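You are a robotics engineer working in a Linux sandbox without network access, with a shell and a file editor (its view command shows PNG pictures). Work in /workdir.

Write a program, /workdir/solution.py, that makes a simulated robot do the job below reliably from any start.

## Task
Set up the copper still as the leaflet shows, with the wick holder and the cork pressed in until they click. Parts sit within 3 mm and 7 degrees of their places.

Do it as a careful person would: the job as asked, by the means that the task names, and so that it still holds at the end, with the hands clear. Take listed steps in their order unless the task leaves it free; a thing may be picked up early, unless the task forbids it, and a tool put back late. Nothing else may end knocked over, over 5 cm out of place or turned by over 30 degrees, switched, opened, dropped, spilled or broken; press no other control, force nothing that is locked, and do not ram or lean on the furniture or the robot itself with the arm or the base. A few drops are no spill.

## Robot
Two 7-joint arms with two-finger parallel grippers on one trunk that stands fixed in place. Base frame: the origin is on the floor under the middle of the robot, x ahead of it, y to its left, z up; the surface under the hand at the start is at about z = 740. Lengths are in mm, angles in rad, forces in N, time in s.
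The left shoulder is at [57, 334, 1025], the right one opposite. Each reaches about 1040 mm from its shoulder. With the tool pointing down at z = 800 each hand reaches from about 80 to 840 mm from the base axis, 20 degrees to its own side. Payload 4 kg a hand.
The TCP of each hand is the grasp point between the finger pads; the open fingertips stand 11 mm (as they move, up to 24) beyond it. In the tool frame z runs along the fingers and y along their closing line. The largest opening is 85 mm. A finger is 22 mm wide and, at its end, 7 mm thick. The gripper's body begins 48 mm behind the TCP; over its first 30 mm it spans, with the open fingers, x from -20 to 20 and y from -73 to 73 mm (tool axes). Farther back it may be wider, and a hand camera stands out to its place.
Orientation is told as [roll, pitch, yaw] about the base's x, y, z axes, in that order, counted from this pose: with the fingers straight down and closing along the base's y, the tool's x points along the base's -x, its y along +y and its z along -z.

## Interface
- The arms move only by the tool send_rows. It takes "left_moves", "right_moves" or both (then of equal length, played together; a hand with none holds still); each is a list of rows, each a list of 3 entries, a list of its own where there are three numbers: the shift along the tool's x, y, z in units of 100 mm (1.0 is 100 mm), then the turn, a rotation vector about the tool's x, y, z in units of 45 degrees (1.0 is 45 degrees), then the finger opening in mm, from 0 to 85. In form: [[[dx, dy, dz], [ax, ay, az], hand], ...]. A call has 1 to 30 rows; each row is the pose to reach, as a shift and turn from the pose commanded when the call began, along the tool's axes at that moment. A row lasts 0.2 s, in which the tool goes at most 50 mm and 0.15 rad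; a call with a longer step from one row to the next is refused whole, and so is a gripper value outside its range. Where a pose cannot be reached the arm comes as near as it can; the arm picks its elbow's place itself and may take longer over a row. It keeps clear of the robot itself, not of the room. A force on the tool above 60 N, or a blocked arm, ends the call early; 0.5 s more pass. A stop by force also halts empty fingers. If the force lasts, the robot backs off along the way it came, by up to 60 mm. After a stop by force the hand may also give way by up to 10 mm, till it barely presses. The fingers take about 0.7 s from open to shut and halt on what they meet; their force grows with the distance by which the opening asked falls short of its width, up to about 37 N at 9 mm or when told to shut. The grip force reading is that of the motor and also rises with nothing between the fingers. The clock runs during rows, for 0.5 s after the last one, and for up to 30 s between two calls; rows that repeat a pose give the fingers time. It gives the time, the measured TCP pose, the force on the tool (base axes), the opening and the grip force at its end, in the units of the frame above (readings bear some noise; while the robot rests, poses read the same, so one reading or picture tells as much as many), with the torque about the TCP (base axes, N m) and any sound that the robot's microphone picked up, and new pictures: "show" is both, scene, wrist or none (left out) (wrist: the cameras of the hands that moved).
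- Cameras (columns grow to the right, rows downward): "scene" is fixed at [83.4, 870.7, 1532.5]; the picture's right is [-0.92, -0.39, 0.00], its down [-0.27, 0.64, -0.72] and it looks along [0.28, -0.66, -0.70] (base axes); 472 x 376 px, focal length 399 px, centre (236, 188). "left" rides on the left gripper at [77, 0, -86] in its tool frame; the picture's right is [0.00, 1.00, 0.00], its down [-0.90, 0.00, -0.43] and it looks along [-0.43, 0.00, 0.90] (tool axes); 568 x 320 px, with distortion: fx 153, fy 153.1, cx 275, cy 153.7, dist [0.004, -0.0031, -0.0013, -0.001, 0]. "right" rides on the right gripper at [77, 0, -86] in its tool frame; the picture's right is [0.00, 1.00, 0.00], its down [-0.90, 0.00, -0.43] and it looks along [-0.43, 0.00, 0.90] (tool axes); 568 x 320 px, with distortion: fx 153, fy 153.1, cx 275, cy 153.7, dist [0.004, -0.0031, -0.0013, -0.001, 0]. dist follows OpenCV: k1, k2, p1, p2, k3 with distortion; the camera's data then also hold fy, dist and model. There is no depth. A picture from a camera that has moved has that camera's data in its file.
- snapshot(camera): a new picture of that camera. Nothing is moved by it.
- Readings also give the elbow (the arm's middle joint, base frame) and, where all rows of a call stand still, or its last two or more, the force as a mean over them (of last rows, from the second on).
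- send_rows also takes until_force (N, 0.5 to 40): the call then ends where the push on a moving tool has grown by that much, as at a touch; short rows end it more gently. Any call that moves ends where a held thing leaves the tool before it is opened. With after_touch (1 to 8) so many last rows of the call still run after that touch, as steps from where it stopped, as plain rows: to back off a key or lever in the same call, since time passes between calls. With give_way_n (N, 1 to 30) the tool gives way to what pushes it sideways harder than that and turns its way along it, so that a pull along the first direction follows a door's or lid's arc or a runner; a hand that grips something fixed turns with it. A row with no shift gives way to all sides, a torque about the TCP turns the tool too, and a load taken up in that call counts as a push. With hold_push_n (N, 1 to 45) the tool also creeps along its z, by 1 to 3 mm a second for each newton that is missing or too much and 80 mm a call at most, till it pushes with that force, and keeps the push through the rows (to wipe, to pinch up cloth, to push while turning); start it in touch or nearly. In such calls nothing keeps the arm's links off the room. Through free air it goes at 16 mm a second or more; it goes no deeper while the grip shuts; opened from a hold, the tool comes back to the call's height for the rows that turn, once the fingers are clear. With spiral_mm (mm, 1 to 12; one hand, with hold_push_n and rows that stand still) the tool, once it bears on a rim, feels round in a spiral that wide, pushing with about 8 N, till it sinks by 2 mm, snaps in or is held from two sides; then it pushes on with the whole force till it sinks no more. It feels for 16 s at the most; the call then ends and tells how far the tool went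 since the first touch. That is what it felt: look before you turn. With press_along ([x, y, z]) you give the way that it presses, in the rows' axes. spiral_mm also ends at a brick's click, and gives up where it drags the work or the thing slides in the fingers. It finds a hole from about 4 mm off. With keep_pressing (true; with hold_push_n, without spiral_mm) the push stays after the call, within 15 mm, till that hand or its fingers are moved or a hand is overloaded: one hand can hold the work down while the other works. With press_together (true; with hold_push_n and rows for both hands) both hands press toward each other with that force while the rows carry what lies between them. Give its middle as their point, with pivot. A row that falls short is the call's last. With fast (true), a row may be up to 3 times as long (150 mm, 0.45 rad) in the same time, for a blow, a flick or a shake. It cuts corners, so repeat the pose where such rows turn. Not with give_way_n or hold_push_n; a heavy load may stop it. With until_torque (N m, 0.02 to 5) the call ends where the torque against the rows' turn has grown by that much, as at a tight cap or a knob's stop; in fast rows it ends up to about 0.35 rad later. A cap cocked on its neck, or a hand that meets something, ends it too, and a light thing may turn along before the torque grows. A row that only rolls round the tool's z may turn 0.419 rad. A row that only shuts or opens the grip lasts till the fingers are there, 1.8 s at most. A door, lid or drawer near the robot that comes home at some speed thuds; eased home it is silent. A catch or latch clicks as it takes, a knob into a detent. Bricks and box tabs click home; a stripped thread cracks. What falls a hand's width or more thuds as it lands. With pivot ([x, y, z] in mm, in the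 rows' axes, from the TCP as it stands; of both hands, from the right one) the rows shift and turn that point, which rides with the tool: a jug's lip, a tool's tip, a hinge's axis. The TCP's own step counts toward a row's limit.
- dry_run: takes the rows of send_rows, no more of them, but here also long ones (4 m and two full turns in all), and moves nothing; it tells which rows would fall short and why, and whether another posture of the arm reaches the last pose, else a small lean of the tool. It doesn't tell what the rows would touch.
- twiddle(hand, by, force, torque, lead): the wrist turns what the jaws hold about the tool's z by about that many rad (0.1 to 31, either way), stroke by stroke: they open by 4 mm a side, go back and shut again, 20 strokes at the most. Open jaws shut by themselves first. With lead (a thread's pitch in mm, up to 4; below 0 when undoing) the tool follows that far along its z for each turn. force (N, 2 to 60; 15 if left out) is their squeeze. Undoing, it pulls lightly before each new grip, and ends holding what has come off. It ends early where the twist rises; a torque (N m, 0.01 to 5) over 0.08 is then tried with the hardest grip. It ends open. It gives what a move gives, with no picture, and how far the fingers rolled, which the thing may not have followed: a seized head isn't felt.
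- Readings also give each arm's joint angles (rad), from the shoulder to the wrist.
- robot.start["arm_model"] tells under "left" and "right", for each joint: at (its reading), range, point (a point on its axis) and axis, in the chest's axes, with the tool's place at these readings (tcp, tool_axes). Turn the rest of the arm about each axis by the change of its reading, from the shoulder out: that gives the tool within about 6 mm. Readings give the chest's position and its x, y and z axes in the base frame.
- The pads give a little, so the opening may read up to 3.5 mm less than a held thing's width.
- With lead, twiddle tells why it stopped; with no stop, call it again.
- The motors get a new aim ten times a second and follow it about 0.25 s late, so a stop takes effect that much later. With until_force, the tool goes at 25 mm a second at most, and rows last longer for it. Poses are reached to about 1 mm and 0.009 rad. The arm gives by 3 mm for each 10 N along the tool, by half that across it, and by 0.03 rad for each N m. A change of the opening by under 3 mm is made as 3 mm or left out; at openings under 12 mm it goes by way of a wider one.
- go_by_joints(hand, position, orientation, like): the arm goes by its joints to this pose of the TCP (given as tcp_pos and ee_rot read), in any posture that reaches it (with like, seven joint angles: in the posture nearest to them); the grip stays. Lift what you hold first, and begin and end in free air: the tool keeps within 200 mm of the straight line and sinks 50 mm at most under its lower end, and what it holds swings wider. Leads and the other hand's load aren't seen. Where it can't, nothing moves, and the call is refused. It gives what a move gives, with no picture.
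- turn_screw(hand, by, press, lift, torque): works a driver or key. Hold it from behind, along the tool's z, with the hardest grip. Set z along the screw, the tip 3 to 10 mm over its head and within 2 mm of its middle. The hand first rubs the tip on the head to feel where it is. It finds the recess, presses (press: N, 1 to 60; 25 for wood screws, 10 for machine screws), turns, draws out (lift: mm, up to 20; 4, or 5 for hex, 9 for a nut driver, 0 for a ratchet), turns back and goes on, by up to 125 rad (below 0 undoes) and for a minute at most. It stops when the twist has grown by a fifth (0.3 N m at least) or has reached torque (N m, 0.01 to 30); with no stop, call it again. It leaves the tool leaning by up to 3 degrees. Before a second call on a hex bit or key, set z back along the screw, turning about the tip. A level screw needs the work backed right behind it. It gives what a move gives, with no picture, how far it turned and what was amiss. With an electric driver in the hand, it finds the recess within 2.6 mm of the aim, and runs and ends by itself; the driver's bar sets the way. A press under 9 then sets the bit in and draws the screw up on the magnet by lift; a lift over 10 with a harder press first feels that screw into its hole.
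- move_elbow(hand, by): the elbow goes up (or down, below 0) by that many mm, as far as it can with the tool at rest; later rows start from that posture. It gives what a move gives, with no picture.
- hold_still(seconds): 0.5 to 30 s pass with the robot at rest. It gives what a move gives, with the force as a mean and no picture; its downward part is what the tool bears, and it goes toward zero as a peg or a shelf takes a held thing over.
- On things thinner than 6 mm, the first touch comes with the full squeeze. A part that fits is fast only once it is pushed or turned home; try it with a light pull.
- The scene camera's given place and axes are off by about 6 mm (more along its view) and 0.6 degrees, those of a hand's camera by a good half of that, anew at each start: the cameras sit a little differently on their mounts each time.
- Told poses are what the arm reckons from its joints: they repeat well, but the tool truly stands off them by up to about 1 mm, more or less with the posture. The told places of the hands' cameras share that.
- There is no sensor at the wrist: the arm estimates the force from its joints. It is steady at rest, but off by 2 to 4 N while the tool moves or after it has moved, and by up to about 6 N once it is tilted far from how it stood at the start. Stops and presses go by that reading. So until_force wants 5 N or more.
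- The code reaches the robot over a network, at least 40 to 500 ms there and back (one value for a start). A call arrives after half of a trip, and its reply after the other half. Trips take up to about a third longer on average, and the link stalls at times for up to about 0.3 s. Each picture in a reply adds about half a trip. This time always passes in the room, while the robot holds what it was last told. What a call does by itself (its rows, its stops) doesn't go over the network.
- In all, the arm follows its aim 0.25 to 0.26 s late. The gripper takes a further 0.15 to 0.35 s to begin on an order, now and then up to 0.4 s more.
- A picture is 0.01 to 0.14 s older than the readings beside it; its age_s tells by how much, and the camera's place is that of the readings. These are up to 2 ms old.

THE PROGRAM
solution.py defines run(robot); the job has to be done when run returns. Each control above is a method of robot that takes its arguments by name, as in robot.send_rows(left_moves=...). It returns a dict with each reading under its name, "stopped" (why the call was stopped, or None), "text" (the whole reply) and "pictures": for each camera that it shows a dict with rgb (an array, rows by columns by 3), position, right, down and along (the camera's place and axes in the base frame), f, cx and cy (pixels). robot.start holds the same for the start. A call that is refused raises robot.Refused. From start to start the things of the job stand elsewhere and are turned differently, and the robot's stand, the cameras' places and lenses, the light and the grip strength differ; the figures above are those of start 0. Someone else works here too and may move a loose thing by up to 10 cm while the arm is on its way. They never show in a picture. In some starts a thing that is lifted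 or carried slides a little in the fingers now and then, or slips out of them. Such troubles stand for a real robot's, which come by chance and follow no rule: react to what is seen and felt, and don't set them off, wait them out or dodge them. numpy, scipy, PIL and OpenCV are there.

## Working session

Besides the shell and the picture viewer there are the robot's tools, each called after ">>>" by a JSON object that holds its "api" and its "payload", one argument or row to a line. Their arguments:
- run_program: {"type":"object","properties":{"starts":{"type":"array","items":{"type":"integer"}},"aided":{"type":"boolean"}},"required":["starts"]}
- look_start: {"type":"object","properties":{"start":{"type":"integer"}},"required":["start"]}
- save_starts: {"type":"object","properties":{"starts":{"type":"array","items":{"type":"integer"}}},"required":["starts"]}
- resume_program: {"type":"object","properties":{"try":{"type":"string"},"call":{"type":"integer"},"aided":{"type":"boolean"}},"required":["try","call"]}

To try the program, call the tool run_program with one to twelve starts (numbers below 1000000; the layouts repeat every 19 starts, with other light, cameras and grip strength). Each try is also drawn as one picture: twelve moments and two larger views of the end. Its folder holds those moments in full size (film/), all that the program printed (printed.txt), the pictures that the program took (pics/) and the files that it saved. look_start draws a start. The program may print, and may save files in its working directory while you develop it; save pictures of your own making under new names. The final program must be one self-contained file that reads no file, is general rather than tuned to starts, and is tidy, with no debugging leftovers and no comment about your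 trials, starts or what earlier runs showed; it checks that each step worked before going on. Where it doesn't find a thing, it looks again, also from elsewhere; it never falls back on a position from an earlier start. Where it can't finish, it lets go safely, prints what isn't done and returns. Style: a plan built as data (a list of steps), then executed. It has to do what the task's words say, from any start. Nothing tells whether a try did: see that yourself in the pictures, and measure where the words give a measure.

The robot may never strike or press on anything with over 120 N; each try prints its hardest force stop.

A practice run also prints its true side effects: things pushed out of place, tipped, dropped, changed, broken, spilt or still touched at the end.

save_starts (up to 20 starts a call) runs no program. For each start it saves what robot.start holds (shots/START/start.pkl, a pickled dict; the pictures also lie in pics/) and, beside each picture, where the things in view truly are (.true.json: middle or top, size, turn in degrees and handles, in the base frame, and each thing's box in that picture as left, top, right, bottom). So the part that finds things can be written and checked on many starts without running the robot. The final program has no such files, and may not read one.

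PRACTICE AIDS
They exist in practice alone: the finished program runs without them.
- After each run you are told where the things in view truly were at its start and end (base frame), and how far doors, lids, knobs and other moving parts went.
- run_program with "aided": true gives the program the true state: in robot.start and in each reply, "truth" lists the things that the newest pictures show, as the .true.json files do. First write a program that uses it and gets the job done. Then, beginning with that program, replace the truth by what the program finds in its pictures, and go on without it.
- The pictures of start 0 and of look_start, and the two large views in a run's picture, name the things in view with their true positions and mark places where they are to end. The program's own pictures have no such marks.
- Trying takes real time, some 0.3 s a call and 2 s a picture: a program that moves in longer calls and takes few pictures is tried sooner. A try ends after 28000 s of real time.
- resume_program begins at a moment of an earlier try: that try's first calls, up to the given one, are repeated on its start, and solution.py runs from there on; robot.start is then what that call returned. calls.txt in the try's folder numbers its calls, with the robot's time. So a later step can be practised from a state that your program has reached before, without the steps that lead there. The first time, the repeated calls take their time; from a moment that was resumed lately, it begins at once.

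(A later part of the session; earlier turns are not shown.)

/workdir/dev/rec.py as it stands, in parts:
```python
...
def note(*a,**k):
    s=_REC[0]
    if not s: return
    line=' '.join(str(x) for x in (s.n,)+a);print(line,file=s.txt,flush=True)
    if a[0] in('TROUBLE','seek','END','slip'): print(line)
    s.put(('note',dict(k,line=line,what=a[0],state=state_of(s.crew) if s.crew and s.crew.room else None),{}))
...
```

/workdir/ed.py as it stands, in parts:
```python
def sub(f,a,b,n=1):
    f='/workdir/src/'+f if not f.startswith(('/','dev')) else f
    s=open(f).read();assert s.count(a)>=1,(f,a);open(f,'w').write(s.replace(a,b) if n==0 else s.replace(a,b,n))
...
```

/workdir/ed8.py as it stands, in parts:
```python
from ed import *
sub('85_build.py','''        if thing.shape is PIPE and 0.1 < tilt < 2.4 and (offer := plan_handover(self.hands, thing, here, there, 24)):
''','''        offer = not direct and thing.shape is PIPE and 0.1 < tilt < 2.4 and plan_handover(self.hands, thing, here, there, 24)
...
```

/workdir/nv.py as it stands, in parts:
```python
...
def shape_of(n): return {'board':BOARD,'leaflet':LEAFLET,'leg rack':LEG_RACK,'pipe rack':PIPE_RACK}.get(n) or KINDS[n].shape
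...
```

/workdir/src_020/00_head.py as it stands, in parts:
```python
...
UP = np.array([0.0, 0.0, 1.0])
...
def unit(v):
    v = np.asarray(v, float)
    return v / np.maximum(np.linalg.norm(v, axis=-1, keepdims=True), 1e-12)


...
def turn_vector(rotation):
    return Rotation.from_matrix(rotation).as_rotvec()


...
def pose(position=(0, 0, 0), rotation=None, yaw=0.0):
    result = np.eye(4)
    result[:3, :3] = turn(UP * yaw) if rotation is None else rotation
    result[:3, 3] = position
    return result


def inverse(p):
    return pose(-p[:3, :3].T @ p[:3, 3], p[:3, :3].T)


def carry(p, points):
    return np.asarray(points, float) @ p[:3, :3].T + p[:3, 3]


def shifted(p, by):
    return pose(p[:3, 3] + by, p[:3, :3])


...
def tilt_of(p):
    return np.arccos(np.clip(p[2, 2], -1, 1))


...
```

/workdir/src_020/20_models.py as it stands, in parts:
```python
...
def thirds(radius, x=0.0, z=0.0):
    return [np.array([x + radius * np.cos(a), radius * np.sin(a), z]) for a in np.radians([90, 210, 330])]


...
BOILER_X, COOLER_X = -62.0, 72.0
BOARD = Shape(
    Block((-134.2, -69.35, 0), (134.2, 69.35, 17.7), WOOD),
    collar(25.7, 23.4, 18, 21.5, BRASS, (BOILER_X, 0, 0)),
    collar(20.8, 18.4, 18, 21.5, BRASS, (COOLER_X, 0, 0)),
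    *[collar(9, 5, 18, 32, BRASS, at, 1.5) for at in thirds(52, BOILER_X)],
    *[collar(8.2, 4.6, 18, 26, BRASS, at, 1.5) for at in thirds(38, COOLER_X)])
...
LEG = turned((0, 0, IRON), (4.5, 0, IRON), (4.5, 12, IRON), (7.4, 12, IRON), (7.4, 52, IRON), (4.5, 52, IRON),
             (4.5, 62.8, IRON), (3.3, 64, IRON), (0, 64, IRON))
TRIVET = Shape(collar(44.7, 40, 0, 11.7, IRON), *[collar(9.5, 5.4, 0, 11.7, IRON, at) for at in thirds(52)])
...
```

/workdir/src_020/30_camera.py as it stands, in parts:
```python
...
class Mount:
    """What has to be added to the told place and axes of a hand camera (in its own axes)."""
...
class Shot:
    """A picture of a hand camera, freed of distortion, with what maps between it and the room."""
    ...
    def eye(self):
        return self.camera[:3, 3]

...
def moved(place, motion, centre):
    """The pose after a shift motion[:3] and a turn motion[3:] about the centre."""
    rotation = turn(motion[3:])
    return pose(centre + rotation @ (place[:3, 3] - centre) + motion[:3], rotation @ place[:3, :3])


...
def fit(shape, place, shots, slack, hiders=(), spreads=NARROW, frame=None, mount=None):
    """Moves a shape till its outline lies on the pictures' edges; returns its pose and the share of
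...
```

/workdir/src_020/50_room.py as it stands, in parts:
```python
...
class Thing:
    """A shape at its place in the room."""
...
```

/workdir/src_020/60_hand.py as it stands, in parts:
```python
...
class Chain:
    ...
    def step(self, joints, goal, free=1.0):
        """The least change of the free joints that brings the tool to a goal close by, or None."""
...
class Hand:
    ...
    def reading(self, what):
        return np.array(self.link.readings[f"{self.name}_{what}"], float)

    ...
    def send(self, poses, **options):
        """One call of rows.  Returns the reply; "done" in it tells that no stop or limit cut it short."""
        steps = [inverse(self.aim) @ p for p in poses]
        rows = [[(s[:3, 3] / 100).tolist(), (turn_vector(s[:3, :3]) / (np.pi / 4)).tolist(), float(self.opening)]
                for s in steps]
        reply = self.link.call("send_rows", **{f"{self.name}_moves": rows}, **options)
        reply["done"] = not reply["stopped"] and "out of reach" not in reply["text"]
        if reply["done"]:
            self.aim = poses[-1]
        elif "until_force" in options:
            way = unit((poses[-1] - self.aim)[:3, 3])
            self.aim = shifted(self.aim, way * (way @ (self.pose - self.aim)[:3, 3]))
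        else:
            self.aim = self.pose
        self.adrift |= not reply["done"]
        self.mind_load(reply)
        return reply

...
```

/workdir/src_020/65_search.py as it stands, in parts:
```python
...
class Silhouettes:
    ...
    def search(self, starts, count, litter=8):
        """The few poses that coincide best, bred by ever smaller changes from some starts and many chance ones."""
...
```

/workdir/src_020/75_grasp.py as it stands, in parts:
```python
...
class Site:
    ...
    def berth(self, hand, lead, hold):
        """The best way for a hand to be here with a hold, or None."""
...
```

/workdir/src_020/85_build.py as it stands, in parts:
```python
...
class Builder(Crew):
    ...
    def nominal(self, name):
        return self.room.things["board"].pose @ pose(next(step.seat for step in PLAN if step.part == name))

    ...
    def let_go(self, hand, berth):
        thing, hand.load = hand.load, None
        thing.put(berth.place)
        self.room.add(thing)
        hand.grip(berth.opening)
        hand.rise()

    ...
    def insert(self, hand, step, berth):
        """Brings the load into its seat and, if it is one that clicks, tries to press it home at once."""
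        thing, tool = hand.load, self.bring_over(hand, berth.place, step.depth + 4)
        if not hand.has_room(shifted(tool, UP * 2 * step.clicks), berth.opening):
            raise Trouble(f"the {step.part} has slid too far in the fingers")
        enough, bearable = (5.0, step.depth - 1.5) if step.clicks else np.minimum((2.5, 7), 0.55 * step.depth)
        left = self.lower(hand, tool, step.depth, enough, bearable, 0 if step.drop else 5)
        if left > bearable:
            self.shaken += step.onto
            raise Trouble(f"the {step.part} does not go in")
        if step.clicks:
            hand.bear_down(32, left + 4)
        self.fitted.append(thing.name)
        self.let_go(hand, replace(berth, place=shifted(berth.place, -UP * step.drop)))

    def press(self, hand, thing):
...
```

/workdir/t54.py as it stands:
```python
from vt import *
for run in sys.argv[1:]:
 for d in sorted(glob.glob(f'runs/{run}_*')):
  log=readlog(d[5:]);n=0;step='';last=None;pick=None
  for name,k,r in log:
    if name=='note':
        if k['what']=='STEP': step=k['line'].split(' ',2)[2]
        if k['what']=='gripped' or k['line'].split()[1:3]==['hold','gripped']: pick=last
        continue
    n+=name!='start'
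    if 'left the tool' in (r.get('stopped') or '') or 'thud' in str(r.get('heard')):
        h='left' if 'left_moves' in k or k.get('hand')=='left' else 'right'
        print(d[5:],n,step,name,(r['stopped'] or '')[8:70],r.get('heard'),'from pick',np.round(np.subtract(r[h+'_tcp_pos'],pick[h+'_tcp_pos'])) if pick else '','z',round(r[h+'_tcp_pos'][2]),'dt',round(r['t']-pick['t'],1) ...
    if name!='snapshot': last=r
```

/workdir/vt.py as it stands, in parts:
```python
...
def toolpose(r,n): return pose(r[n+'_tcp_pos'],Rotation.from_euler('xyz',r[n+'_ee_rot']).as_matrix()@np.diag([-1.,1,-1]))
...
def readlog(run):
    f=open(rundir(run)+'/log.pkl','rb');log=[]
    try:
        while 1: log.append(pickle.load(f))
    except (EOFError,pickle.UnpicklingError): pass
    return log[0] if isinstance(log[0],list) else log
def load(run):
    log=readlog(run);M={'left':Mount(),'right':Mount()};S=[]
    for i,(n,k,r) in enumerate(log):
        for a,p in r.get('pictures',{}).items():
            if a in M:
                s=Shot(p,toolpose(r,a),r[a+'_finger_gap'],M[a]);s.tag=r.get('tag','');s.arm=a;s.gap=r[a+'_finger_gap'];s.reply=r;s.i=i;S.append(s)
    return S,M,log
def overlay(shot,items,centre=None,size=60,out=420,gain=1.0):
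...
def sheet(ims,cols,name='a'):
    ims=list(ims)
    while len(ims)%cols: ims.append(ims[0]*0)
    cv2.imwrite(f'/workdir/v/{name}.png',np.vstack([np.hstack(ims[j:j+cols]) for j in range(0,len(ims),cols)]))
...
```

```bash
cd /workdir; export OMP_NUM_THREADS=1; for r in 020_start383 016_start108 017_start203 016_start110; do echo $r; sed -n '/STEP trivet/,/STEP tripod/p' runs/$r/notes.txt | grep -E "plan|insert|push|wiggle|spiral|inspect|TROUBLE|aside" | cut -c1-130 | head -14; done; echo; for d in runs/01[789]_* runs/020_*; do sed -n '/STEP trivet/,/STEP tripod/p' $d/notes.txt | awk -v d=${d: -3} '/ aside /{a=$3} / grip /{g=$0} / insert /{match($0,/err \[[^]]*\] left [-0-9.]*/);s=s " a" a " " substr($0,RSTART+4,RLENGTH-4)} END{printf "%s%s; ",d,s}'; done
```

```text
020_start383
359 plan  left [1.7 0.3 0.0] tilts [0.0 0.0] w 6.2 21.2 21.2
367 aside 0.0
369 insert err [ 0.4 -0.7] left 4.9 [1.5 0.2 0.7] [ 7.0 16.0  5.0] True
370 push [ 1.2 -1.2  4.5] [ 1.2 -0.2  7.6] 3 []
371 wiggle [ 1.2 -1.7  4.4] [ 1.6 -1.8  6.1] 6 []
377 inspect 0.67 moved [-0.1  0.1  0.1] off [-0.0  0.0  0.1] tilt 0.6
016_start108
457 plan  left [2.1 0.4 0.1] tilts [14.0 14.0] w 6.2 21.2 21.2
465 aside 0.5
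467 insert err [-0.1 -1.2] left -1.5 [0.1 0.5 0.3] [-15.0 -16.0 -10.0] True
473 inspect 0.68 moved [ 0.1 -0.3 -0.3] off [ 0.2 -0.2 -0.4] tilt 0.5
017_start203
368 plan  left [2.1 0.4 0.1] tilts [14.0 14.0] w 6.2 21.2 21.2
376 aside -0.2
378 insert err [ 0.7 -0.7] left 8.5 [ 1.7 -0.5 -0.4] [ 16.0   3.0 -16.0] True
379 push [ 1.9 -0.9  6.7] [ 0.6 -0.6  6.0] 3 []
380 wiggle [ 1.9 -1.8  3.4] [ 0.0 -1.0  5.7] 5 []
380 TROUBLE the trivet does not go in
382 TROUBLE put back 
384 aside -0.2
386 insert err [0.9 0.6] left 2.3 [ 1.6 -0.4  2.7] [ 5.0 20.0  2.0] True
395 plan  left [2.1 0.4 0.1] tilts [14.0 14.0] w 6.2 21.2 21.2
403 aside 0.5
405 insert err [ 0.1 -0.5] left 15.2 [-0.1 -0.3  0.8] [  7.0   0.0 -11.0] True
406 push [ 0.7 -0.4 15.0] [-0.7 -0.2  5.8] 3 []
407 wiggle [ 1.3 -1.1 14.0] [ 0.9 -0.6  6.1] 5 []
016_start110
276 plan  left [1.7 0.3 0.0] tilts [0.0 0.0] w 6.2 21.2 21.2
284 aside 0.1
286 insert err [0.5 0.4] left -0.6 [0.0 0.1 0.5] [ -8.0 -16.0  -9.0] True
292 inspect 0.63 moved [-0.2  0.2  0.5] off [-0.2  0.1  0.5] tilt 0.2

200 a-0.8 [-0.6 -0.0] left 0.1; 201 a0.4 [-0.1 -0.1] left -0.2; 202 a0.0 [ 0.2 -0.8] left 0.3; 203 a-0.2 [ 0.7 -0.7] left 8.5 a-0.2 [0.9 0.6] left 2.3 a0.5 [ 0.1 -0.5] left 15.2 a0.4 [ 0.2 -0.5] left -5.7 a0.5 [ 0.4 -0.0] left 2.8; 204 a-0.5 [ 0.4 -0.2] left 0.7; 205 a1.4 [ 0.1 -0.4] left 0.1; 206 a-0.9 [0.9 0.0] left -0.2; 207 a0.3 [0.4 0.2] left 0.2; 300 a0.4 [ 0.5 -0.1] left 0.2; 301 a0.5 [0.9 0.5] left 0.1; 302; 303 a0.1 [ 0.3 -0.3] left 0.3; 304 a0.5 [ 0.4 -0.2] left 0.0; 305; 306; 307; 308 a-0.1 [ 0.6 -0.1] left 0.2; 309; 310 a1.3 [ 0.2 -0.5] left 0.1; 311 a0.5 [ 0.1 -0.2] left 0.3; 312 a0.3 [0.0 0.5] left 0.1; 313 a0.8 [ 0.5 -0.6] left 0.2; 314 a-0.1 [-0.1  0.6] left 0.2; 315 a0.2 [ 0.2 -0.6] left 0.3; 380 a-0.5 [ 0.3 -0.6] left 0.0; 381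 a0.2 [-0.4 -0.5] left -0.2; 382 a0.1 [-0.0 -0.0] left 0.3; 383 a0.0 [ 0.4 -0.7] left 4.9; 384 a0.1 [ 0.0 -0.3] left -0.1; 385 a0.4 [0.6 0.0] left 0.4; 386 a0.1 [ 0.3 -0.1] left 0.1; 387 a0.1 [ 0.2 -0.3] left -4.3; 388 a0.0 [ 0.5 -0.0] left 0.3; 398 a-0.6 [-0.0  0.2] left 0.2; 
```

```bash
cd /workdir; export OMP_NUM_THREADS=1; sed -n '/STEP lamp/,/STEP flask/p' runs/020_start380/notes.txt | cut -c1-150; for k in 381 382 383 384 385 386 387 388 398; do sed -n '/STEP boiler/,/STEP can/p' runs/020_start$k/notes.txt | grep -q " push " && { echo $k; sed -n '/STEP boiler/,/STEP can/p' runs/020_start$k/notes.txt | cut -c1-150; }; done; grep -h -E "overview|calibrate" runs/020_*/notes.txt | cut -c1-120
```

```text
78 STEP lamp
81 sight board 0.69 [-0.1  0.0  0.0] 0.0
85 sight lamp 0.66 [-0.4  0.3  0.0] 0.0
85 plan  left [2.1 0.0 0.0] tilts [0.0 0.0] w 20.4 35.4 35.4
87 hover 0.71 [0.4 0.3 0.0]
89 grip [ 0.1 -0.4  0.3] [-0.3  0.5  0.5] gap -0.8 [0.3 1.2 0.7]
89 gripped
91 hold  gap -0.8
93 hold  gap -1.1
93 aside -0.7
95 insert err [ 0.2 -0.1] left 2.1 [-0.8  0.0  0.9] [ -1.0 -10.0  12.0] True
96 push [ 0.4 -0.2  2.1] [-2.7  1.1  7.1] 3 []
97 wiggle [ 1.2 -0.8  2.1] [-1.2  0.9  7.4] 6 []
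98 spiral [-2.9 -1.5  1.8] [3.0 5.2 5.9] 17 ['the left tool went since the first touch: [-4.2, -0.8, -0.2]']
104 sight board 0.68 [-2.3  0.3  0.1] -1.5
104 inspect 0.63 moved [-0.2 -0.4 -0.7] off [-0.4 -0.1 -0.7] tilt 1.6
104 STEP flask
386
354 STEP boiler
356 sight board 0.76 [ 0.7 -0.2  0.3] 0.1
356 sight trivet 0.64 [0.1 0.1 0.0] 0.0
356 parent trivet [0.8 0.1]
360 sight boiler 0.72 [0.2 0.0 0.0] 0.0
360 plan  left [1.1 0.0 0.0] tilts [0.0 0.0] w 58 73 73
362 hover 0.72 [-0.5  0.1  0.0]
364 grip [-0.3  0.4  0.1] [-0.2  0.3  0.3] gap -0.8 [0.3 0.4 0.6]
364 gripped
366 hold  gap -0.8
368 hold  gap -0.8
368 aside 1.0
370 insert err [ 0.6 -0.1] left 6.6 [-0.4  0.8 -3.2] [-8.0  3.0 -3.0] True
371 push [ 0.0 -0.4  0.0] [-1.9  1.4  6.5] 3 []
377 sight board 0.84 [-0.2  0.2  0.1] -0.1
377 inspect 0.71 moved [1.0 0.3 0.5] off [1.3 0.8 0.5] tilt 0.9
377 STEP can
15 overview [ 198.0 -472.0] [888.0 728.0] 0.85 [658.0 135.0] 0.9 [530.0 117.0] 97
26 calibrate [np.float64(0.74), np.float64(0.47)] [530.5 116.6] [-0.1 -0.0 -1.3] [-0.0  0.2  0.1]
59 calibrate [np.float64(0.69), np.float64(0.42)] [530.6 117.5] [-3.2 -3.8  3.6] [ 0.1  0.3 -0.2]
14 overview [ 246.0 -580.0] [942.0 620.0] 0.97 [718.0  87.0] 0.94 [499.0  21.0] -90
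25 calibrate [np.float64(0.82), np.float64(0.49)] [497.8  19.9] [-0.7 -0.8  4.1] [ 0.0 -0.2 -0.1]
58 calibrate [np.float64(0.79), np.float64(0.47)] [499.1  20.8] [-4.3 -3.7  6.2] [-0.2 -0.1  0.0]
14 overview [ 300.0 -574.0] [990.0 614.0] 1.02 [754.0  43.0] 0.98 [533.0  39.0] -92
25 calibrate [np.float64(0.78), np.float64(0.47)] [534.5  39.4] [ 2.4 -3.8  2.7] [-0.2  0.1 -0.1]
58 calibrate [np.float64(0.74), np.float64(0.45)] [533.2  37.1] [-0.6  1.9 -1.6] [-0.1 -0.0 -0.1]
14 overview [ 300.0 -526.0] [996.0 668.0] 1.05 [783.0  73.0] 1.09 [545.0  61.0] -92
25 calibrate [np.float64(0.82), np.float64(0.48)] [544.0  61.1] [ 0.0 -2.1  0.7] [-0.1 -0.1  0.3]
58 calibrate [np.float64(0.83), np.float64(0.48)] [545.0  60.8] [-0.4  1.8  1.6] [ 0.0 -0.2  0.3]
14 overview [ 252.0 -520.0] [942.0 668.0] 0.93 [709.0  65.0] 1.01 [532.0  56.0] -175
25 calibrate [np.float64(0.84), np.float64(0.51)] [529.4  56.3] [ 0.6 -1.1 -2.1] [-0.3  0.2 -0.1]
58 calibrate [np.float64(0.79), np.float64(0.46)] [530.4  55.9] [-0.8 -1.1 -0.7] [-0.2 -0.1  0.4]
14 overview [ 300.0 -622.0] [996.0 572.0] 0.85 [764.0  -1.0] 1.03 [602.0 -43.0] 64
25 calibrate [np.float64(0.84), np.float64(0.5)] [604.6 -41.8] [ 0.1 -0.5 -3.9] [-0.1  0.2  0.3]
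57 calibrate [np.float64(0.76), np.float64(0.45)] [603.7 -42.6] [-1.1 -1.0  0.3] [-0.5  0.3 -0.1]
14 overview [ 300.0 -574.0] [984.0 626.0] 1.05 [753.0 -39.0] 1.0 [523.0  35.0] -92
25 calibrate [np.float64(0.78), np.float64(0.44)] [523.7  33.6] [1.2 0.6 1.5] [-0.0 -0.1 -0.3]
58 calibrate [np.float64(0.84), np.float64(0.48)] [523.5  35.0] [-0.1  1.7  1.5] [ 0.1 -0.2  0.0]
14 overview [ 240.0 -594.0] [950.0 629.0] 0.88 [689.0  31.0] 0.88 [519.0   7.0] -97
25 calibrate [np.float64(0.77), np.float64(0.44)] [518.6   5.3] [ 2.3 -3.4  4.4] [0.0 0.2 0.4]
58 calibrate [np.float64(0.8), np.float64(0.47)] [519.0   3.5] [ 2.7 -1.0  0.4] [-0.1  0.1  0.1]
14 overview [ 402.0 -526.0] [1098.0  674.0] 0.82 [858.0  22.0] 0.98 [638.0  78.0] -99
25 calibrate [np.float64(0.83), np.float64(0.49)] [636.4  78.6] [-1.5 -3.9 -6.2] [-0.3 -0.3  0.1]
58 calibrate [np.float64(0.82), np.float64(0.48)] [637.5  79.2] [ 0.9 -0.4  2.1] [-0.2  0.3 -0.3]
14 overview [ 246.0 -628.0] [948.0 566.0] 0.84 [702.0 -51.0] 0.93 [522.0 -52.0] -95
25 calibrate [np.float64(0.83), np.float64(0.49)] [519.6 -51.2] [-0.3 -2.4 -3.5] [ 0.0 -0.5 -0.2]
58 calibrate [np.float64(0.8), np.float64(0.48)] [518.1 -51.4] [0.6 5.3 2.6] [-0.1  0.1  0.1]
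```

```bash
cd /workdir
cat > ed9.py <<'EOF'
from ed import *
sub('85_build.py','''        self.fitted.append(thing.name)
        self.let_go(hand, replace(berth, place=shifted(berth.place, -UP * step.drop)))
''','''        off = (self.nominal(step.part) - berth.place)[:3, 3] * (1, 1, 0)
        off = unit(off) * min(np.linalg.norm(off), 2.5)
        if np.linalg.norm(off) > 0.5:      # so that the play of the joints does not add up
            hand.send([shifted(hand.aim, off)] * 2)
            note("centre", off[:2], hand.reading("force"))  # DEV
        self.fitted.append(thing.name)
        self.let_go(hand, replace(berth, place=shifted(berth.place, off - UP * step.drop)))
''')
EOF
python3 ed9.py; cat dev/e10.py | head -30; cat t24.py | head -70
```

```text
_run=run
def run(robot):
    import traceback
    t0=_time.process_time();rec=Rec(robot);init=Builder.__init__;sv=Builder.survey
    def i2(s,r): init(s,r);rec.crew=s
    def s2(s): sv(s);note('END','survey cpu',round(_time.process_time()-t0),set(LOOSE)-set(s.room.things) or '')
    Builder.__init__=i2;Builder.survey=s2
    try: _run(rec)
    except Exception as e: note('END',repr(e),traceback.format_exc())
    note('END','fitted',len(rec.crew.fitted),'cpu',round(_time.process_time()-t0),'t',rec.last['t'])


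_DROPS={308:'pipe,thermometer',309:'funnel,pipe',310:'trivet,pipe',311:'coil,pipe',312:'boiler,pipe',313:'column,pipe',314:'pipe,cork',315:'second leg,pipe'}.get(_K,'').split(',')
_send=Hand.send
def _send2(h,poses,**o):
    if h.load and h.load.name in _DROPS and not o and h.opening==0:
        if getattr(h,'fuse',None) is None: h.fuse=int(_rng.integers(2,18))
        B=h.room.things['board'].pose
        near=[i for i,p in enumerate(poses) if (np.abs(carry(inverse(B),carry(p@h.hold,h.load.shape.middle))[:2])<(160,95)).all()]
        k=min(h.fuse,max(near[0]-2,0) if near and h.fuse>=0 and poses[0][2,3]-h.aim[2,3]<5 else 99)
        if len(poses)>k:
            h.fuse=None;_DROPS.remove(h.load.name)
            if k: _send(h,poses[:k])
            thing,h.load=h.load,None
            h.opening=min(85,h.gap+12);_send(h,poses[k:k+1]);note('TROUBLE','injected drop',thing.name,'from',round(carry(h.pose@h.hold,thing.shape.points)[:,2].min()-TABLE))
            h.send([h.aim]*3);h.grip(0);h.load=thing;h.mind_load({'stopped':'left the tool'})
        h.fuse-=len(poses)
    return _send(h,poses,**o)
# dry run of motion on the fake robot (no vision)
from t20 import *
import vt,fake,t20
G=Builder.carry_out.__globals__
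G['fit']=lambda shape,place,*a,**k:(place,.7);G['fit_widely']=lambda shape,place,*a,**k:(place,.7);G['home_in']=lambda kind,place,*a,**k:(.7,place);G['slip_of']=lambda *a:None;G['gone_from']=lambda *a:False
G['Shot']=lambda pic,tool,gap,mount,h:type('S',(),{'tool':tool})
def settle(kind,P):
    sh=kind.shape;c=carry(P,sh.centre)
    if any(abs(r[2,:3]-P[2,:3]).max()<.02 for r in kind.rests) or not kind.period and any(abs(tilt_of(r)-tilt_of(P))<.02 for r in kind.rests): return P
    if kind.period: 
        if tilt_of(P)<kind.brink: r=kind.rests[0]
        else: r=min(kind.rests[1:],key=lambda r:abs(tilt_of(r)-tilt_of(P)))
    else:
        t=tilt_of(P);h=lambda t:carry(tipped(sh,t),sh.centre)[2];d=.02 if h(t+.02)<h(t) else -.02
        while h(t+d)<h(t): t+=d
        r=min(kind.rests,key=lambda r:abs(tilt_of(r)-t))
    Q=pose(yaw=np.arctan2(P[1,2],P[0,2])-np.arctan2(r[1,2],r[0,2]))@r
    return shifted(Q,np.r_[(c-carry(Q,sh.centre))[:2],TABLE])
G['lie_of']=lambda kind,places,*a:(.7,settle(kind,places[0]))
def nt(*a,**k):
    if a[0]=='STEP': nt.s=a[1]
    if a[0]=='plan': nt.log.append(f"{a[1]}[{a[3].sum():.1f} {a[5][0]:.0f}/{a[5][1]:.0f} w{a[7]:.0f}]")
    if a[0]=='plan' and nt.loud and (a[1] and nt.s!='wick holder' or nt.s=='coil' or a[3].sum()>6): print('  ',nt.s,nt.log[-1])
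    if a[0]=='TROUBLE':
        import traceback;e=a[1];nt.n+=1;nt.log.append(str(e))
        if nt.loud: print('  ',nt.s,*a[1:],[(x.name,x.lineno) for x in traceback.extract_tb(e.__traceback__)][2:] if isinstance(e,Exception) else '')
    if nt.n>2: raise KeyError
nt.loud=True;nt.log=[]
G['note']=nt
G['said']=lambda r:''
def prep(k):
    f,c=setup(k);c.__class__=Builder;c.plan=None;c.relayed=set();c.shaken=[];nt.n=0
    f.r['left_force']=f.r['right_force']=[0,0,0];f.r['stopped']=None;f.r['left_torque']=f.r['right_torque']=[0,0,0]
    for h in c.hands: h.settle_elbow(h.home)
    def pick(thing,plan): f.width=plan.hold.width;Builder.pick(c,thing,plan)
    def lower(hand,tool,depth,enough,bearable,beyond=5): hand.feel_to(tool,5,9);c.link.clicks+=k%2;return 0
    def press(hand,thing): Builder.press(c,hand,thing);c.link.clicks+=1
    c.pick=pick;c.lower=lower;c.press=press
    return f,c
if __name__=='__main__':
  for k in map(int,sys.argv[1:]):
    f,c=prep(k);t=time.time()
    try:
        for st in PLAN: c.carry_out(st)
        c.withdraw()
    except (Trouble,KeyError) as e: print('  ',st.part,'FAILED',[h.aim[:3,3].round() for h in c.hands])
    print(k,f.n,'calls',round(f.t),'sim s',round(time.time()-t),'cpu','elbow',getattr(f,'elb',0),flush=True)
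```

```bash
cd /workdir; export OMP_NUM_THREADS=1; python3 t54.py 015 016 017 020 | grep "from pick" | grep -v "send_rows  " | sed 's/send_rows//; s/in row [0-9]* (\(left\|right\) hand): the held thing left the tool//; s/None//' | cut -c1-120
```

```text
015_start1035 333 boiler  ; the comman thud from pick [-11. -45. 108.] z 922 dt 3.5
015_start1035 520 column  ; the comma thud from pick [  0. -13. 117.] z 906 dt 3.5
015_start19 156 wick holder  ; the comma  from pick [ 154. -145.   47.] z 817 dt 28.1
016_start100 138 wick holder  ; the comma  from pick [ 21. 140.  71.] z 840 dt 4.6
016_start105 180 wick holder  ; the comman  from pick [-1.  0. 30.] z 805 dt 1.4
016_start108 486 tripod  ; the comman  from pick [  0.   0. 159.] z 994 dt 3.4
016_start110 658 dome  ; the comma  from pick [ 0. -0. 46.] z 859 dt 1.5
016_start95 251 second leg  ; the comma  from pick [ 0.  0. 62.] z 866 dt 2.5
017_start201 498 lid  ; the comman  from pick [ 0.  0. 41.] z 816 dt 1.4
017_start205 292 trivet  ; the comman thud from pick [-17. -54. 108.] z 876 dt 3.4
017_start205 321 trivet  ; the comman  from pick [ -1.  -0. 108.] z 875 dt 3.1
017_start205 451 sieve  ; the comma thud from pick [  46. -134.  168.] z 938 dt 4.5
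017_start205 543 coil  ; the comma  from pick [-0. -0. 35.] z 812 dt 1.4
017_start205 666 lid  ; the comm thud from pick [ 72. 200. 110.] z 886 dt 5.6
017_start207 290 trivet  ; the comman  from pick [  0.   0. 107.] z 875 dt 3.2
017_start207 318 trivet  ; the comman  from pick [-0. -0. 31.] z 799 dt 1.7
017_start207 319 trivet  ; the comman  from pick [ 1.  0. 44.] z 812 dt 2.4
017_start207 426 can  ; the comma  from pick [ 24.  39. 144.] z 970 dt 4.0
017_start207 761 coil  ; the comma  from pick [ 0.  1. 32.] z 813 dt 1.2
020_start382 369 boiler  ; the comman  from pick [-0. -0. 30.] z 845 dt 1.6
020_start383 306 third leg  ; the comma  from pick [ 8. -2. 38.] z 843 dt 3.7
020_start383 502 coil  ; the comm  from pick [-49. 173. 216.] z 992 dt 5.8
020_start386 440 coil  ; the comma  from pick [ 0. -1. 51.] z 821 dt 1.7
020_start387 527 column  ; the comma  from pick [ 0.  0. 62.] z 851 dt 2.5
020_start388 404 can  ; the comma thud from pick [ -3.  42. 144.] z 971 dt 3.6
020_start388 487 coil  ; the comma  from pick [-1. -0. 49.] z 826 dt 1.4
020_start388 576 lid  ; the comm thud from pick [ 69. 197. 252.] z 1029 dt 6.1
```

```bash
cd /workdir; export OMP_NUM_THREADS=1; sed -n '/^def fit/,/^$/p' src/30_camera.py | head -60; sed -n '/^def moved/,/^$/p' src/*.py; grep -n "NARROW\b.*=" src/*.py | head -3; cat vt.py | head -30
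```

```text
def fit(shape, place, shots, slack, hiders=(), spreads=NARROW, frame=None, mount=None):
    """Moves a shape till its outline lies on the pictures' edges; returns its pose and the share of
    the outline that does.  slack: how far it is likely to be off along and about the axes of the frame
    (the room's if left out).  With a mount, the camera's seat on the hand is corrected as well."""
    axes, centre = (np.eye(3), carry(place, shape.middle)) if frame is None else (frame[:3, :3], frame[:3, 3])
    slack = np.r_[slack, [8, 8, 8, 0.01, 0.01, 0.01] if mount else np.zeros(6)]
    to_room = np.kron(np.eye(2), axes)
    state, support = np.zeros(12), 0.0
    for spread in spreads:
        now = moved(place, to_room @ (state * slack)[:6], centre)
        normal, pull, found, count = np.eye(12), -state, 0.0, 1e-9
        for shot in shots:
            points, normals, misses, trust, plain = edges_near(shot, shape, now, spread, hiders)
            rates = np.hstack([pixel_rates(shot, points, normals, centre) @ to_room,
                               -pixel_rates(shot, points, normals, shot.eye) @ np.kron(np.eye(2), shot.camera[:3, :3])])
            rates *= slack
            weights = (trust * plain) ** 2 / (1 + (misses / (0.7 * spread)) ** 2)
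            normal, pull = normal + rates.T @ (rates * weights[:, None]), pull + rates.T @ (weights * misses)
            found, count = found + (trust * np.exp(-0.5 * misses ** 2)) @ plain ** 2, count + plain @ plain
        change = np.linalg.solve(normal, pull)
        state, support = state + change, found / count
        if mount:
            mount.fix = mount.fix @ pose((change * slack)[6:9], turn((change * slack)[9:]))
    return moved(place, to_room @ (state * slack)[:6], centre), support
def moved(place, motion, centre):
    """The pose after a shift motion[:3] and a turn motion[3:] about the centre."""
    rotation = turn(motion[3:])
    return pose(centre + rotation @ (place[:3, 3] - centre) + motion[:3], rotation @ place[:3, :3])

src/30_camera.py:103:NARROW = (3, 2, 1.5, 1, 1)      # how far from the outline edges are sought, round by round (pixels)
src/30_camera.py:158:def fit(shape, place, shots, slack, hiders=(), spreads=NARROW, frame=None, mount=None):
import pickle,glob,sys,time
import numpy as np
np.set_printoptions(precision=2,suppress=True,linewidth=160)
for f in sorted(glob.glob('/workdir/src/[0-9]*.py')): exec(compile(open(f).read(),f,'exec'))
def toolpose(r,n): return pose(r[n+'_tcp_pos'],Rotation.from_euler('xyz',r[n+'_ee_rot']).as_matrix()@np.diag([-1.,1,-1]))
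def rundir(run): return (glob.glob(f'/workdir/runs/{run}')+glob.glob(f'/workdir/runs/{run}_*'))[0]
def readlog(run):
    f=open(rundir(run)+'/log.pkl','rb');log=[]
    try:
        while 1: log.append(pickle.load(f))
    except (EOFError,pickle.UnpicklingError): pass
    return log[0] if isinstance(log[0],list) else log
def load(run):
    log=readlog(run);M={'left':Mount(),'right':Mount()};S=[]
    for i,(n,k,r) in enumerate(log):
        for a,p in r.get('pictures',{}).items():
            if a in M:
                s=Shot(p,toolpose(r,a),r[a+'_finger_gap'],M[a]);s.tag=r.get('tag','');s.arm=a;s.gap=r[a+'_finger_gap'];s.reply=r;s.i=i;S.append(s)
    return S,M,log
def overlay(shot,items,centre=None,size=60,out=420,gain=1.0):
    c=shot.project(carry(items[0][1],items[0][0].middle) if centre is None else np.array(centre,float))
    k=out/size;A=np.array([[k,0,out/2-k*c[0]],[0,k,out/2-k*c[1]]])
    im=cv2.warpAffine(shot.rgb[...,::-1],A,(out,out),flags=cv2.INTER_CUBIC)
    im=np.clip(255*(im/255.)**0.75*gain,0,255).astype('u1')
    for sh,pl in items:
        e=carry(inverse(pl),shot.eye)
        P,_,w=sh.outline(e,pl[2,:3],np.linalg.norm(e-sh.middle)/153/k*7)
        for (u,v),q in zip(shot.project(carry(pl,P))@A[:,:2].T+A[:,2],w):
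            if abs(u)<5000 and abs(v)<5000: cv2.circle(im,(int(u*8),int(v*8)),7,(255,255,0) if q>.5 else (255,0,255),-1,cv2.LINE_AA,3)
    return im
```

```bash
cd /workdir; export OMP_NUM_THREADS=1; cat > t97.py <<'EOF'
# trivet: lug errors at insertion, judged from the hover picture and the readings at touch-down
from nv import *
for run in sys.argv[1:]:
 for d in sorted(glob.glob(f'runs/{run}_*')):
  log=readlog(d[5:]);step='';final=False;pic=None;seen=None
  for name,k,r in log:
    if name!='note':
        for a,p in r.get('pictures',{}).items():
            if a!='scene': pic=(a,p,r)
        if name!='snapshot': last=r
        continue
    w=k['what']
    if w=='STEP': step=k['line'].split(' ',2)[2]
    if step!='trivet': continue
    if w=='plan': final='relay' not in k['line']
    if w=='aside' and final and k['state']['loads']:
        a,p,r=pic;st=k['state'];s=Shot(p,toolpose(r,a),r[a+'_finger_gap'],Mount(st['fix'][a]),True);nm,hold,piv=st['loads'][a];g0=r[a+'_finger_gap']
        P=s.tool@hold;F,sup=fit(TRIVET,P,[s],(1.5,1.5,1,.02,.02,.03),(),(3,2,1.5,1,1));seen=inverse(s.tool)@F
        B0=st['things']['board'];hid=[Thing('t',TRIVET,F)]+[Thing(n,shape_of(n),q) for n,q in st['things'].items() if n!='board' and np.linalg.norm((q-B0)[:2,3])<150]
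        B,sb=fit(BOARD,B0,[s],(2,2,1,0,0,.01),hid)
        legs=[fit(LEG,B@pose(x),[s],(1,1,.5,0,0,0),[h for h in hid if 'leg' not in h.name])for x in thirds(52,BOILER_X,20)]
    if w=='insert' and final and seen is not None:
        T=toolpose(last,a);o=[]
        for H,pins in((hold,carry(B0,thirds(52,BOILER_X))),(seen,carry(B0,thirds(52,BOILER_X))),(seen,carry(B,thirds(52,BOILER_X))),(seen,np.array([l[0][:3,3] for l in legs]))):
            lugs=carry(T@H,thirds(52));e=[min((l-q)[:2]@(l-q)[:2] for q in pins)**.5 for l in lugs];o.append(f'{e[0]:.1f}/{max(e[1:]):.1f}')
        print(d[-3:],round(sup,2),round(sb,2),*o,'tilt',round(np.degrees(tilt_of(T@seen)),1),'left',re.search(r'left (\S+)',k['line'])[1],'BIND' if last[a+'_finger_gap']-g0>.25 else '');seen=None
EOF
python3 t97.py 016 017 018 019 020
```

```text
100 0.66 0.84 0.5/0.3 1.2/1.0 0.9/1.2 1.6/1.4 tilt 0.1 left -0.2 
102 0.66 0.84 0.3/0.2 1.0/0.7 1.1/1.0 0.6/1.3 tilt 0.3 left 0.1 
105 0.61 0.82 0.7/0.8 0.7/1.6 0.9/1.7 1.1/1.7 tilt 0.4 left 0.1 
106 0.59 0.82 0.3/0.3 0.1/0.1 0.2/0.3 0.6/0.4 tilt 0.3 left -0.2 
108 0.39 0.82 0.4/0.6 2.3/2.3 2.4/2.4 2.1/2.4 tilt 1.7 left -1.5 BIND
110 0.46 0.82 0.6/0.8 3.2/2.6 3.3/2.9 3.2/3.2 tilt 1.9 left -0.6 BIND
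t98 0.62 0.83 0.9/1.0 0.5/0.6 0.3/0.6 0.5/1.3 tilt 0.5 left 0.0 
200 0.57 0.78 0.5/0.5 0.7/0.6 1.2/1.2 1.5/0.9 tilt 0.5 left 0.1 
201 0.55 0.81 0.4/0.4 0.5/0.9 0.7/1.1 0.7/0.9 tilt 0.2 left -0.2 
202 0.63 0.79 0.6/0.9 2.8/2.0 2.3/1.4 3.0/1.1 tilt 0.4 left 0.3 
203 0.6 0.8 1.6/1.5 2.7/3.2 3.5/3.9 3.3/3.9 tilt 1.9 left 8.5 BIND
203 0.48 0.76 385.4/320.2 384.6/321.7 384.4/322.1 384.4/322.1 tilt 1.4 left 2.3 
203 0.38 0.77 0.2/0.2 2.3/1.9 2.7/2.5 2.5/2.5 tilt 1.4 left 15.2 
203 0.36 0.69 383.3/326.7 382.7/327.0 383.3/328.8 383.3/328.8 tilt 0.5 left -5.7 
203 0.39 0.79 0.7/0.6 1.6/1.5 1.4/1.2 2.4/1.2 tilt 0.4 left 2.8 
204 0.64 0.78 0.9/0.9 2.5/2.3 2.6/2.1 2.4/2.4 tilt 1.0 left 0.7 
205 0.62 0.8 1.1/1.1 0.7/0.9 1.5/1.6 1.0/1.7 tilt 0.5 left 0.1 
206 0.64 0.83 0.7/1.0 1.7/1.6 1.9/1.9 1.6/1.8 tilt 0.2 left -0.2 
207 0.56 0.8 0.9/0.9 0.4/1.5 0.2/1.2 0.2/1.6 tilt 0.3 left 0.2 
300 0.56 0.78 0.4/0.6 1.3/1.0 1.0/1.0 1.4/1.7 tilt 0.4 left 0.2 
301 0.7 0.82 1.2/1.3 1.3/1.1 0.4/1.3 0.5/0.9 tilt 0.6 left 0.1 
303 0.55 0.81 0.5/0.5 2.4/1.6 2.2/3.0 2.5/2.9 tilt 0.6 left 0.3 
304 0.64 0.83 0.4/0.4 1.1/1.8 1.6/1.3 1.9/1.8 tilt 0.3 left 0.0 
308 0.68 0.81 0.7/0.6 3.2/2.3 2.6/1.9 3.0/1.7 tilt 0.3 left 0.2 
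310 0.47 0.76 1.1/1.1 0.6/1.8 0.4/1.7 0.8/2.1 tilt 0.5 left 0.1 
311 0.6 0.79 0.6/0.6 1.1/1.0 0.8/1.1 1.0/0.8 tilt 0.5 left 0.3 
312 0.34 0.75 0.6/0.7 0.4/0.2 0.7/0.6 0.7/1.7 tilt 1.6 left 0.1 
313 0.63 0.84 1.2/1.0 0.6/1.2 1.0/1.5 1.4/1.8 tilt 0.4 left 0.2 
314 0.67 0.85 0.6/0.6 0.5/0.8 0.6/0.9 0.5/1.7 tilt 0.6 left 0.2 
315 0.53 0.79 0.4/0.6 3.1/2.3 1.8/1.1 1.7/0.8 tilt 0.7 left 0.3 
380 0.6 0.7 1.0/1.0 0.8/0.9 0.9/0.8 1.1/0.5 tilt 0.2 left 0.0 
381 0.63 0.79 0.7/0.8 1.0/2.1 0.9/1.9 0.5/1.8 tilt 0.3 left -0.2 
382 0.65 0.77 0.4/0.3 0.6/0.7 0.7/0.5 1.0/1.0 tilt 0.5 left 0.3 
383 0.52 0.81 0.8/0.8 0.7/0.9 1.3/1.4 1.4/1.1 tilt 2.3 left 4.9 BIND
384 0.53 0.76 0.4/0.4 0.4/0.8 0.7/1.1 0.8/1.2 tilt 0.5 left -0.1 
385 0.52 0.77 0.9/1.1 0.7/1.3 0.7/1.4 1.0/1.4 tilt 0.1 left 0.4 
386 0.6 0.83 0.4/0.4 0.2/0.1 0.5/0.5 0.2/0.6 tilt 0.4 left 0.1 
387 0.58 0.79 0.2/0.3 1.4/2.2 2.1/2.7 2.2/2.5 tilt 2.0 left -4.3 
388 0.57 0.79 0.5/0.5 3.3/2.8 2.7/3.0 2.9/3.0 tilt 0.1 left 0.3 
398 0.37 0.81 0.7/0.8 1.3/1.3 1.0/1.3 1.1/1.1 tilt 3.5 left 0.2 BIND
```

```bash
cd /workdir; export OMP_NUM_THREADS=1; cat > t98.py <<'EOF'
# held parts: 6-dof fit in the last hover picture, in the tool's frame at the pivot
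from nv import *
import pickle,os
def cases(runs):
 out=[]
 for run in runs:
  for d in sorted(glob.glob(f'runs/{run}_*')):
   log=readlog(d[5:]);step='';final=False;pic=None;c=None
   for name,k,r in log:
    if name!='note':
        for a,p in r.get('pictures',{}).items():
            if a!='scene': pic=(a,p,{x:y for x,y in r.items() if x!='pictures'})
        if name!='snapshot': last=r
        continue
    w=k['what']
    if w=='STEP': step=k['line'].split(' ',2)[2]
    if w=='plan': final='relay' not in k['line']
    if w=='TROUBLE': final=False
    if w=='aside' and final and k['state']['loads']: c=dict(run=d[-3:],pic=pic,st=k['state'],step=step,n=k['line'].split()[0])
    if w=='insert' and c:
        a=c['pic'][0];c['left']=float(re.search(r'left (\S+)',k['line'])[1]);c['bind']=last[a+'_finger_gap']-c['pic'][2][a+'_finger_gap'];out.append(c);c=None
 return out
if not os.path.exists('held.pkl'): pickle.dump(cases(['016','017','018','019','020']),open('held.pkl','wb'))
C=pickle.load(open('held.pkl','rb'))
def shot_of(c):
    a,p,r=c['pic'];s=Shot(p,toolpose(r,a),r[a+'_finger_gap'],Mount(c['st']['fix'][a]),True);nm,hold,piv=c['st']['loads'][a]
    return s,shape_of(nm),s.tool@hold,piv
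if __name__=='__main__':
  for c in C:
    if not re.search(sys.argv[1],c['step']): continue
    s,sh,P,piv=shot_of(c);fr=pose(carry(P,piv),s.tool[:3,:3])
    s0=fit(sh,P,[s],(.2,1,.2,.005,.005,.005),(),(2,1.5,1,1),fr)[1]
    F,sup=max((fit(sh,moved(P,np.r_[0,0,0,s.tool[:3,1]*b],fr[:3,3]),[s],(1.5,.7,2,.03,.08,.02),(),(4,3,2,1.5,1,1),fr) for b in(0,-.07,.07)),key=lambda x:x[1])
    print(c['run'],f'{s0:.2f} {sup:.2f}',carry(inverse(fr)@F,piv).round(1),np.degrees(turn_vector(F[:3,:3]@P[:3,:3].T)@s.tool[:3,:3]).round(1),c['left'],'BIND'*(c['bind']>.25))
EOF
python3 t98.py trivet
```

```text
100 0.63 0.66 [-0.8 -0.2  1.3] [-0.4  0.   0. ] -0.2 
102 0.64 0.66 [-0.3 -0.3 -0.4] [-0.3  0.3  0.6] 0.1 
105 0.55 0.61 [-1.3  0.2  0.1] [ 0.5  0.3 -0.9] 0.1 
106 0.59 0.59 [-0.2 -0.3  0.2] [-0.2 -0.4 -0. ] -0.2 
108 0.33 0.40 [-0.7  0.4  0.9] [0.5 7.2 2. ] -1.5 BIND
110 0.34 0.55 [ 0.4  1.  -0.7] [ 0.5 -0.   2.8] -0.6 BIND
t98 0.62 0.62 [ 0.3  0.8 -0.3] [ 0.4 -0.1  0.4] 0.0 
200 0.55 0.57 [-0.2 -0.4  1. ] [ 0.5 -0.9  0. ] 0.1 
201 0.54 0.55 [-0.6  0.1  0.8] [-0.2 -0.2  0.7] -0.2 
202 0.56 0.63 [-0.   0.1 -0.8] [ 0.3 -0.  -1.7] 0.3 
203 0.45 0.69 [0.2 0.1 1.3] [-0.9 -7.6 -2.8] 8.5 BIND
203 0.30 0.43 [-2.9 -0.  -0.3] [-1.7 -1.1 -0.5] 15.2 
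203 0.34 0.44 [-2.2 -1.2  0.6] [-0.7 -1.5 -1. ] 2.8 
204 0.55 0.65 [-1.   0.  -0.5] [ 0.9 -0.7 -2. ] 0.7 
205 0.62 0.62 [ 0.8  0.8 -1.6] [ 0.6 -0.2  0.2] 0.1 
206 0.55 0.64 [-1.7 -0.7  0.1] [ 0.2 -0.2 -1.7] -0.2 
207 0.50 0.56 [1.7 0.8 0.2] [-0.1  0.3 -0.6] 0.2 
300 0.54 0.55 [0.2 0.5 0.1] [ 0.4 -0.3  1. ] 0.2 
301 0.67 0.70 [-1.   0.1  0.2] [-0.5 -0.6  0.7] 0.1 
303 0.44 0.62 [-0.8 -0.3 -0.4] [ 0.3 -0.2  1.7] 0.3 
304 0.62 0.65 [0.5 0.7 0.1] [-0.2  0.2 -1.2] 0.0 
308 0.64 0.68 [-0.2  0.   0.2] [-0.1 -0.2 -1.7] 0.2 
310 0.41 0.47 [ 1.2  1.3 -1.6] [0.7 0.3 1.4] 0.1 
311 0.58 0.60 [ 0.1  0.6 -0.3] [0.7 0.1 1.1] 0.3 
312 0.31 0.35 [-0.3  0.5  1.4] [ 0.5 -7.5  0.2] 0.1 
313 0.61 0.63 [ 0.2  0.7 -0.2] [0.5 0.2 1.2] 0.2 
314 0.61 0.67 [-1.3  0.3 -0.4] [ 0.4  0.7 -0.1] 0.2 
315 0.41 0.57 [ 0.1 -0.2  0. ] [-0.7 -0.7  1.9] 0.3 
380 0.60 0.60 [-0.2 -0.6  0.7] [ 0.1  0.1 -0.6] 0.0 
381 0.58 0.63 [-1.2  0.4 -0.5] [ 0.3  0.2 -0.9] -0.2 
382 0.62 0.65 [0.4 0.3 1. ] [ 0.4 -0.3  0.9] 0.3 
383 0.47 0.53 [-2.1 -0.4  1.3] [-1.  -2.7  1.9] 4.9 BIND
384 0.52 0.53 [-0.6  0.1  0.1] [-0.3 -0.1 -0.4] -0.1 
385 0.50 0.52 [0.8 0.5 0.5] [-0.  -0.3 -0.1] 0.4 
386 0.60 0.60 [-0.3  0.3  0.2] [ 0.5 -0.2  0.1] 0.1 
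387 0.49 0.60 [-1.6  0.6 -2.9] [ 2.9 -1.1 -1.4] -4.3 
388 0.49 0.59 [ 0.2 -0.1  0.4] [-0.2 -0.2  1.8] 0.3 
398 0.34 0.44 [ 0.8 -0.6 -1.4] [-0.8 -3.2 -1.6] 0.2 BIND
```

```bash
cd /workdir; export OMP_NUM_THREADS=1; cat > t99.py <<'EOF'
from t98 import *
ims=[];low=[]
for c in C:
    if c['step']=='trivet' and c['run'] in sys.argv[1:] and c['run'] not in [x for x in low]:
        low.append(c['run']);s,sh,P,piv=shot_of(c);fr=pose(carry(P,piv),s.tool[:3,:3]);rng=np.random.default_rng(0)
        R=sorted((fit(sh,moved(P,np.kron(np.eye(2),s.tool[:3,:3])@(rng.normal(size=6)*(1.5,0,3,.03,.1,.03)),fr[:3,3]),[s],(1.5,.7,2,.03,.08,.02),(),(4,3,2,1.5,1,1),fr) for b in range(60)),key=lambda x:-x[1])
        for F,sup in R[:3]: print(c['run'],f'{sup:.2f}',carry(inverse(fr)@F,piv).round(1),np.degrees(turn_vector(F[:3,:3]@P[:3,:3].T)@s.tool[:3,:3]).round(1),end=' | ')
        print()
        ims.append([overlay(s,[(sh,q)],carry(P,sh.middle),190,330) for q in(P,R[0][0])])
sheet([i[0] for i in ims]+[i[1] for i in ims],len(ims))
EOF
python3 t99.py 108 110 203 383 398 312
```

```text
108 0.64 [ 0.2 -0.1  0.7] [-0.7  0.5  3.6] | 108 0.64 [ 0.3 -0.1  0.3] [-1.  -0.2  3.5] | 108 0.64 [ 0.4 -0.1  0.1] [-1.1 -0.2  3.4] | 
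110 0.55 [ 0.4  1.  -1. ] [ 0.7 -0.   2.9] | 110 0.55 [ 0.3  1.  -1. ] [ 0.7 -0.2  2.8] | 110 0.55 [ 0.5  1.  -0.7] [0.5 0.3 3. ] | 
203 0.69 [ 1.4  0.5 -2.1] [-3.  -7.2 -3.3] | 203 0.69 [0.4 0.  1. ] [-1.2 -7.7 -3. ] | 203 0.69 [ 0.1 -0.1  2.1] [-0.6 -7.5 -2.9] | 
312 0.55 [2.2 0.6 0.3] [0.  0.1 1.2] | 312 0.55 [ 2.5  0.6 -0.6] [-0.6 -0.2  1. ] | 312 0.55 [ 2.4  0.5 -0.3] [-0.4 -0.1  1.1] | 
383 0.65 [-2.9 -0.5  1. ] [-1.8 -0.7  3.7] | 383 0.65 [-3.  -0.6  1.3] [-1.6 -0.9  3.6] | 383 0.65 [-3.  -0.6  1.3] [-1.7 -0.8  3.7] | 
398 0.59 [0.4 0.2 0.5] [ 0.3 -0.2 -2.8] | 398 0.59 [0.4 0.1 0.3] [ 0.4 -0.3 -2.7] | 398 0.59 [ 0.8 -0.1 -1.4] [ 1.5 -0.7 -2.7] | 
```

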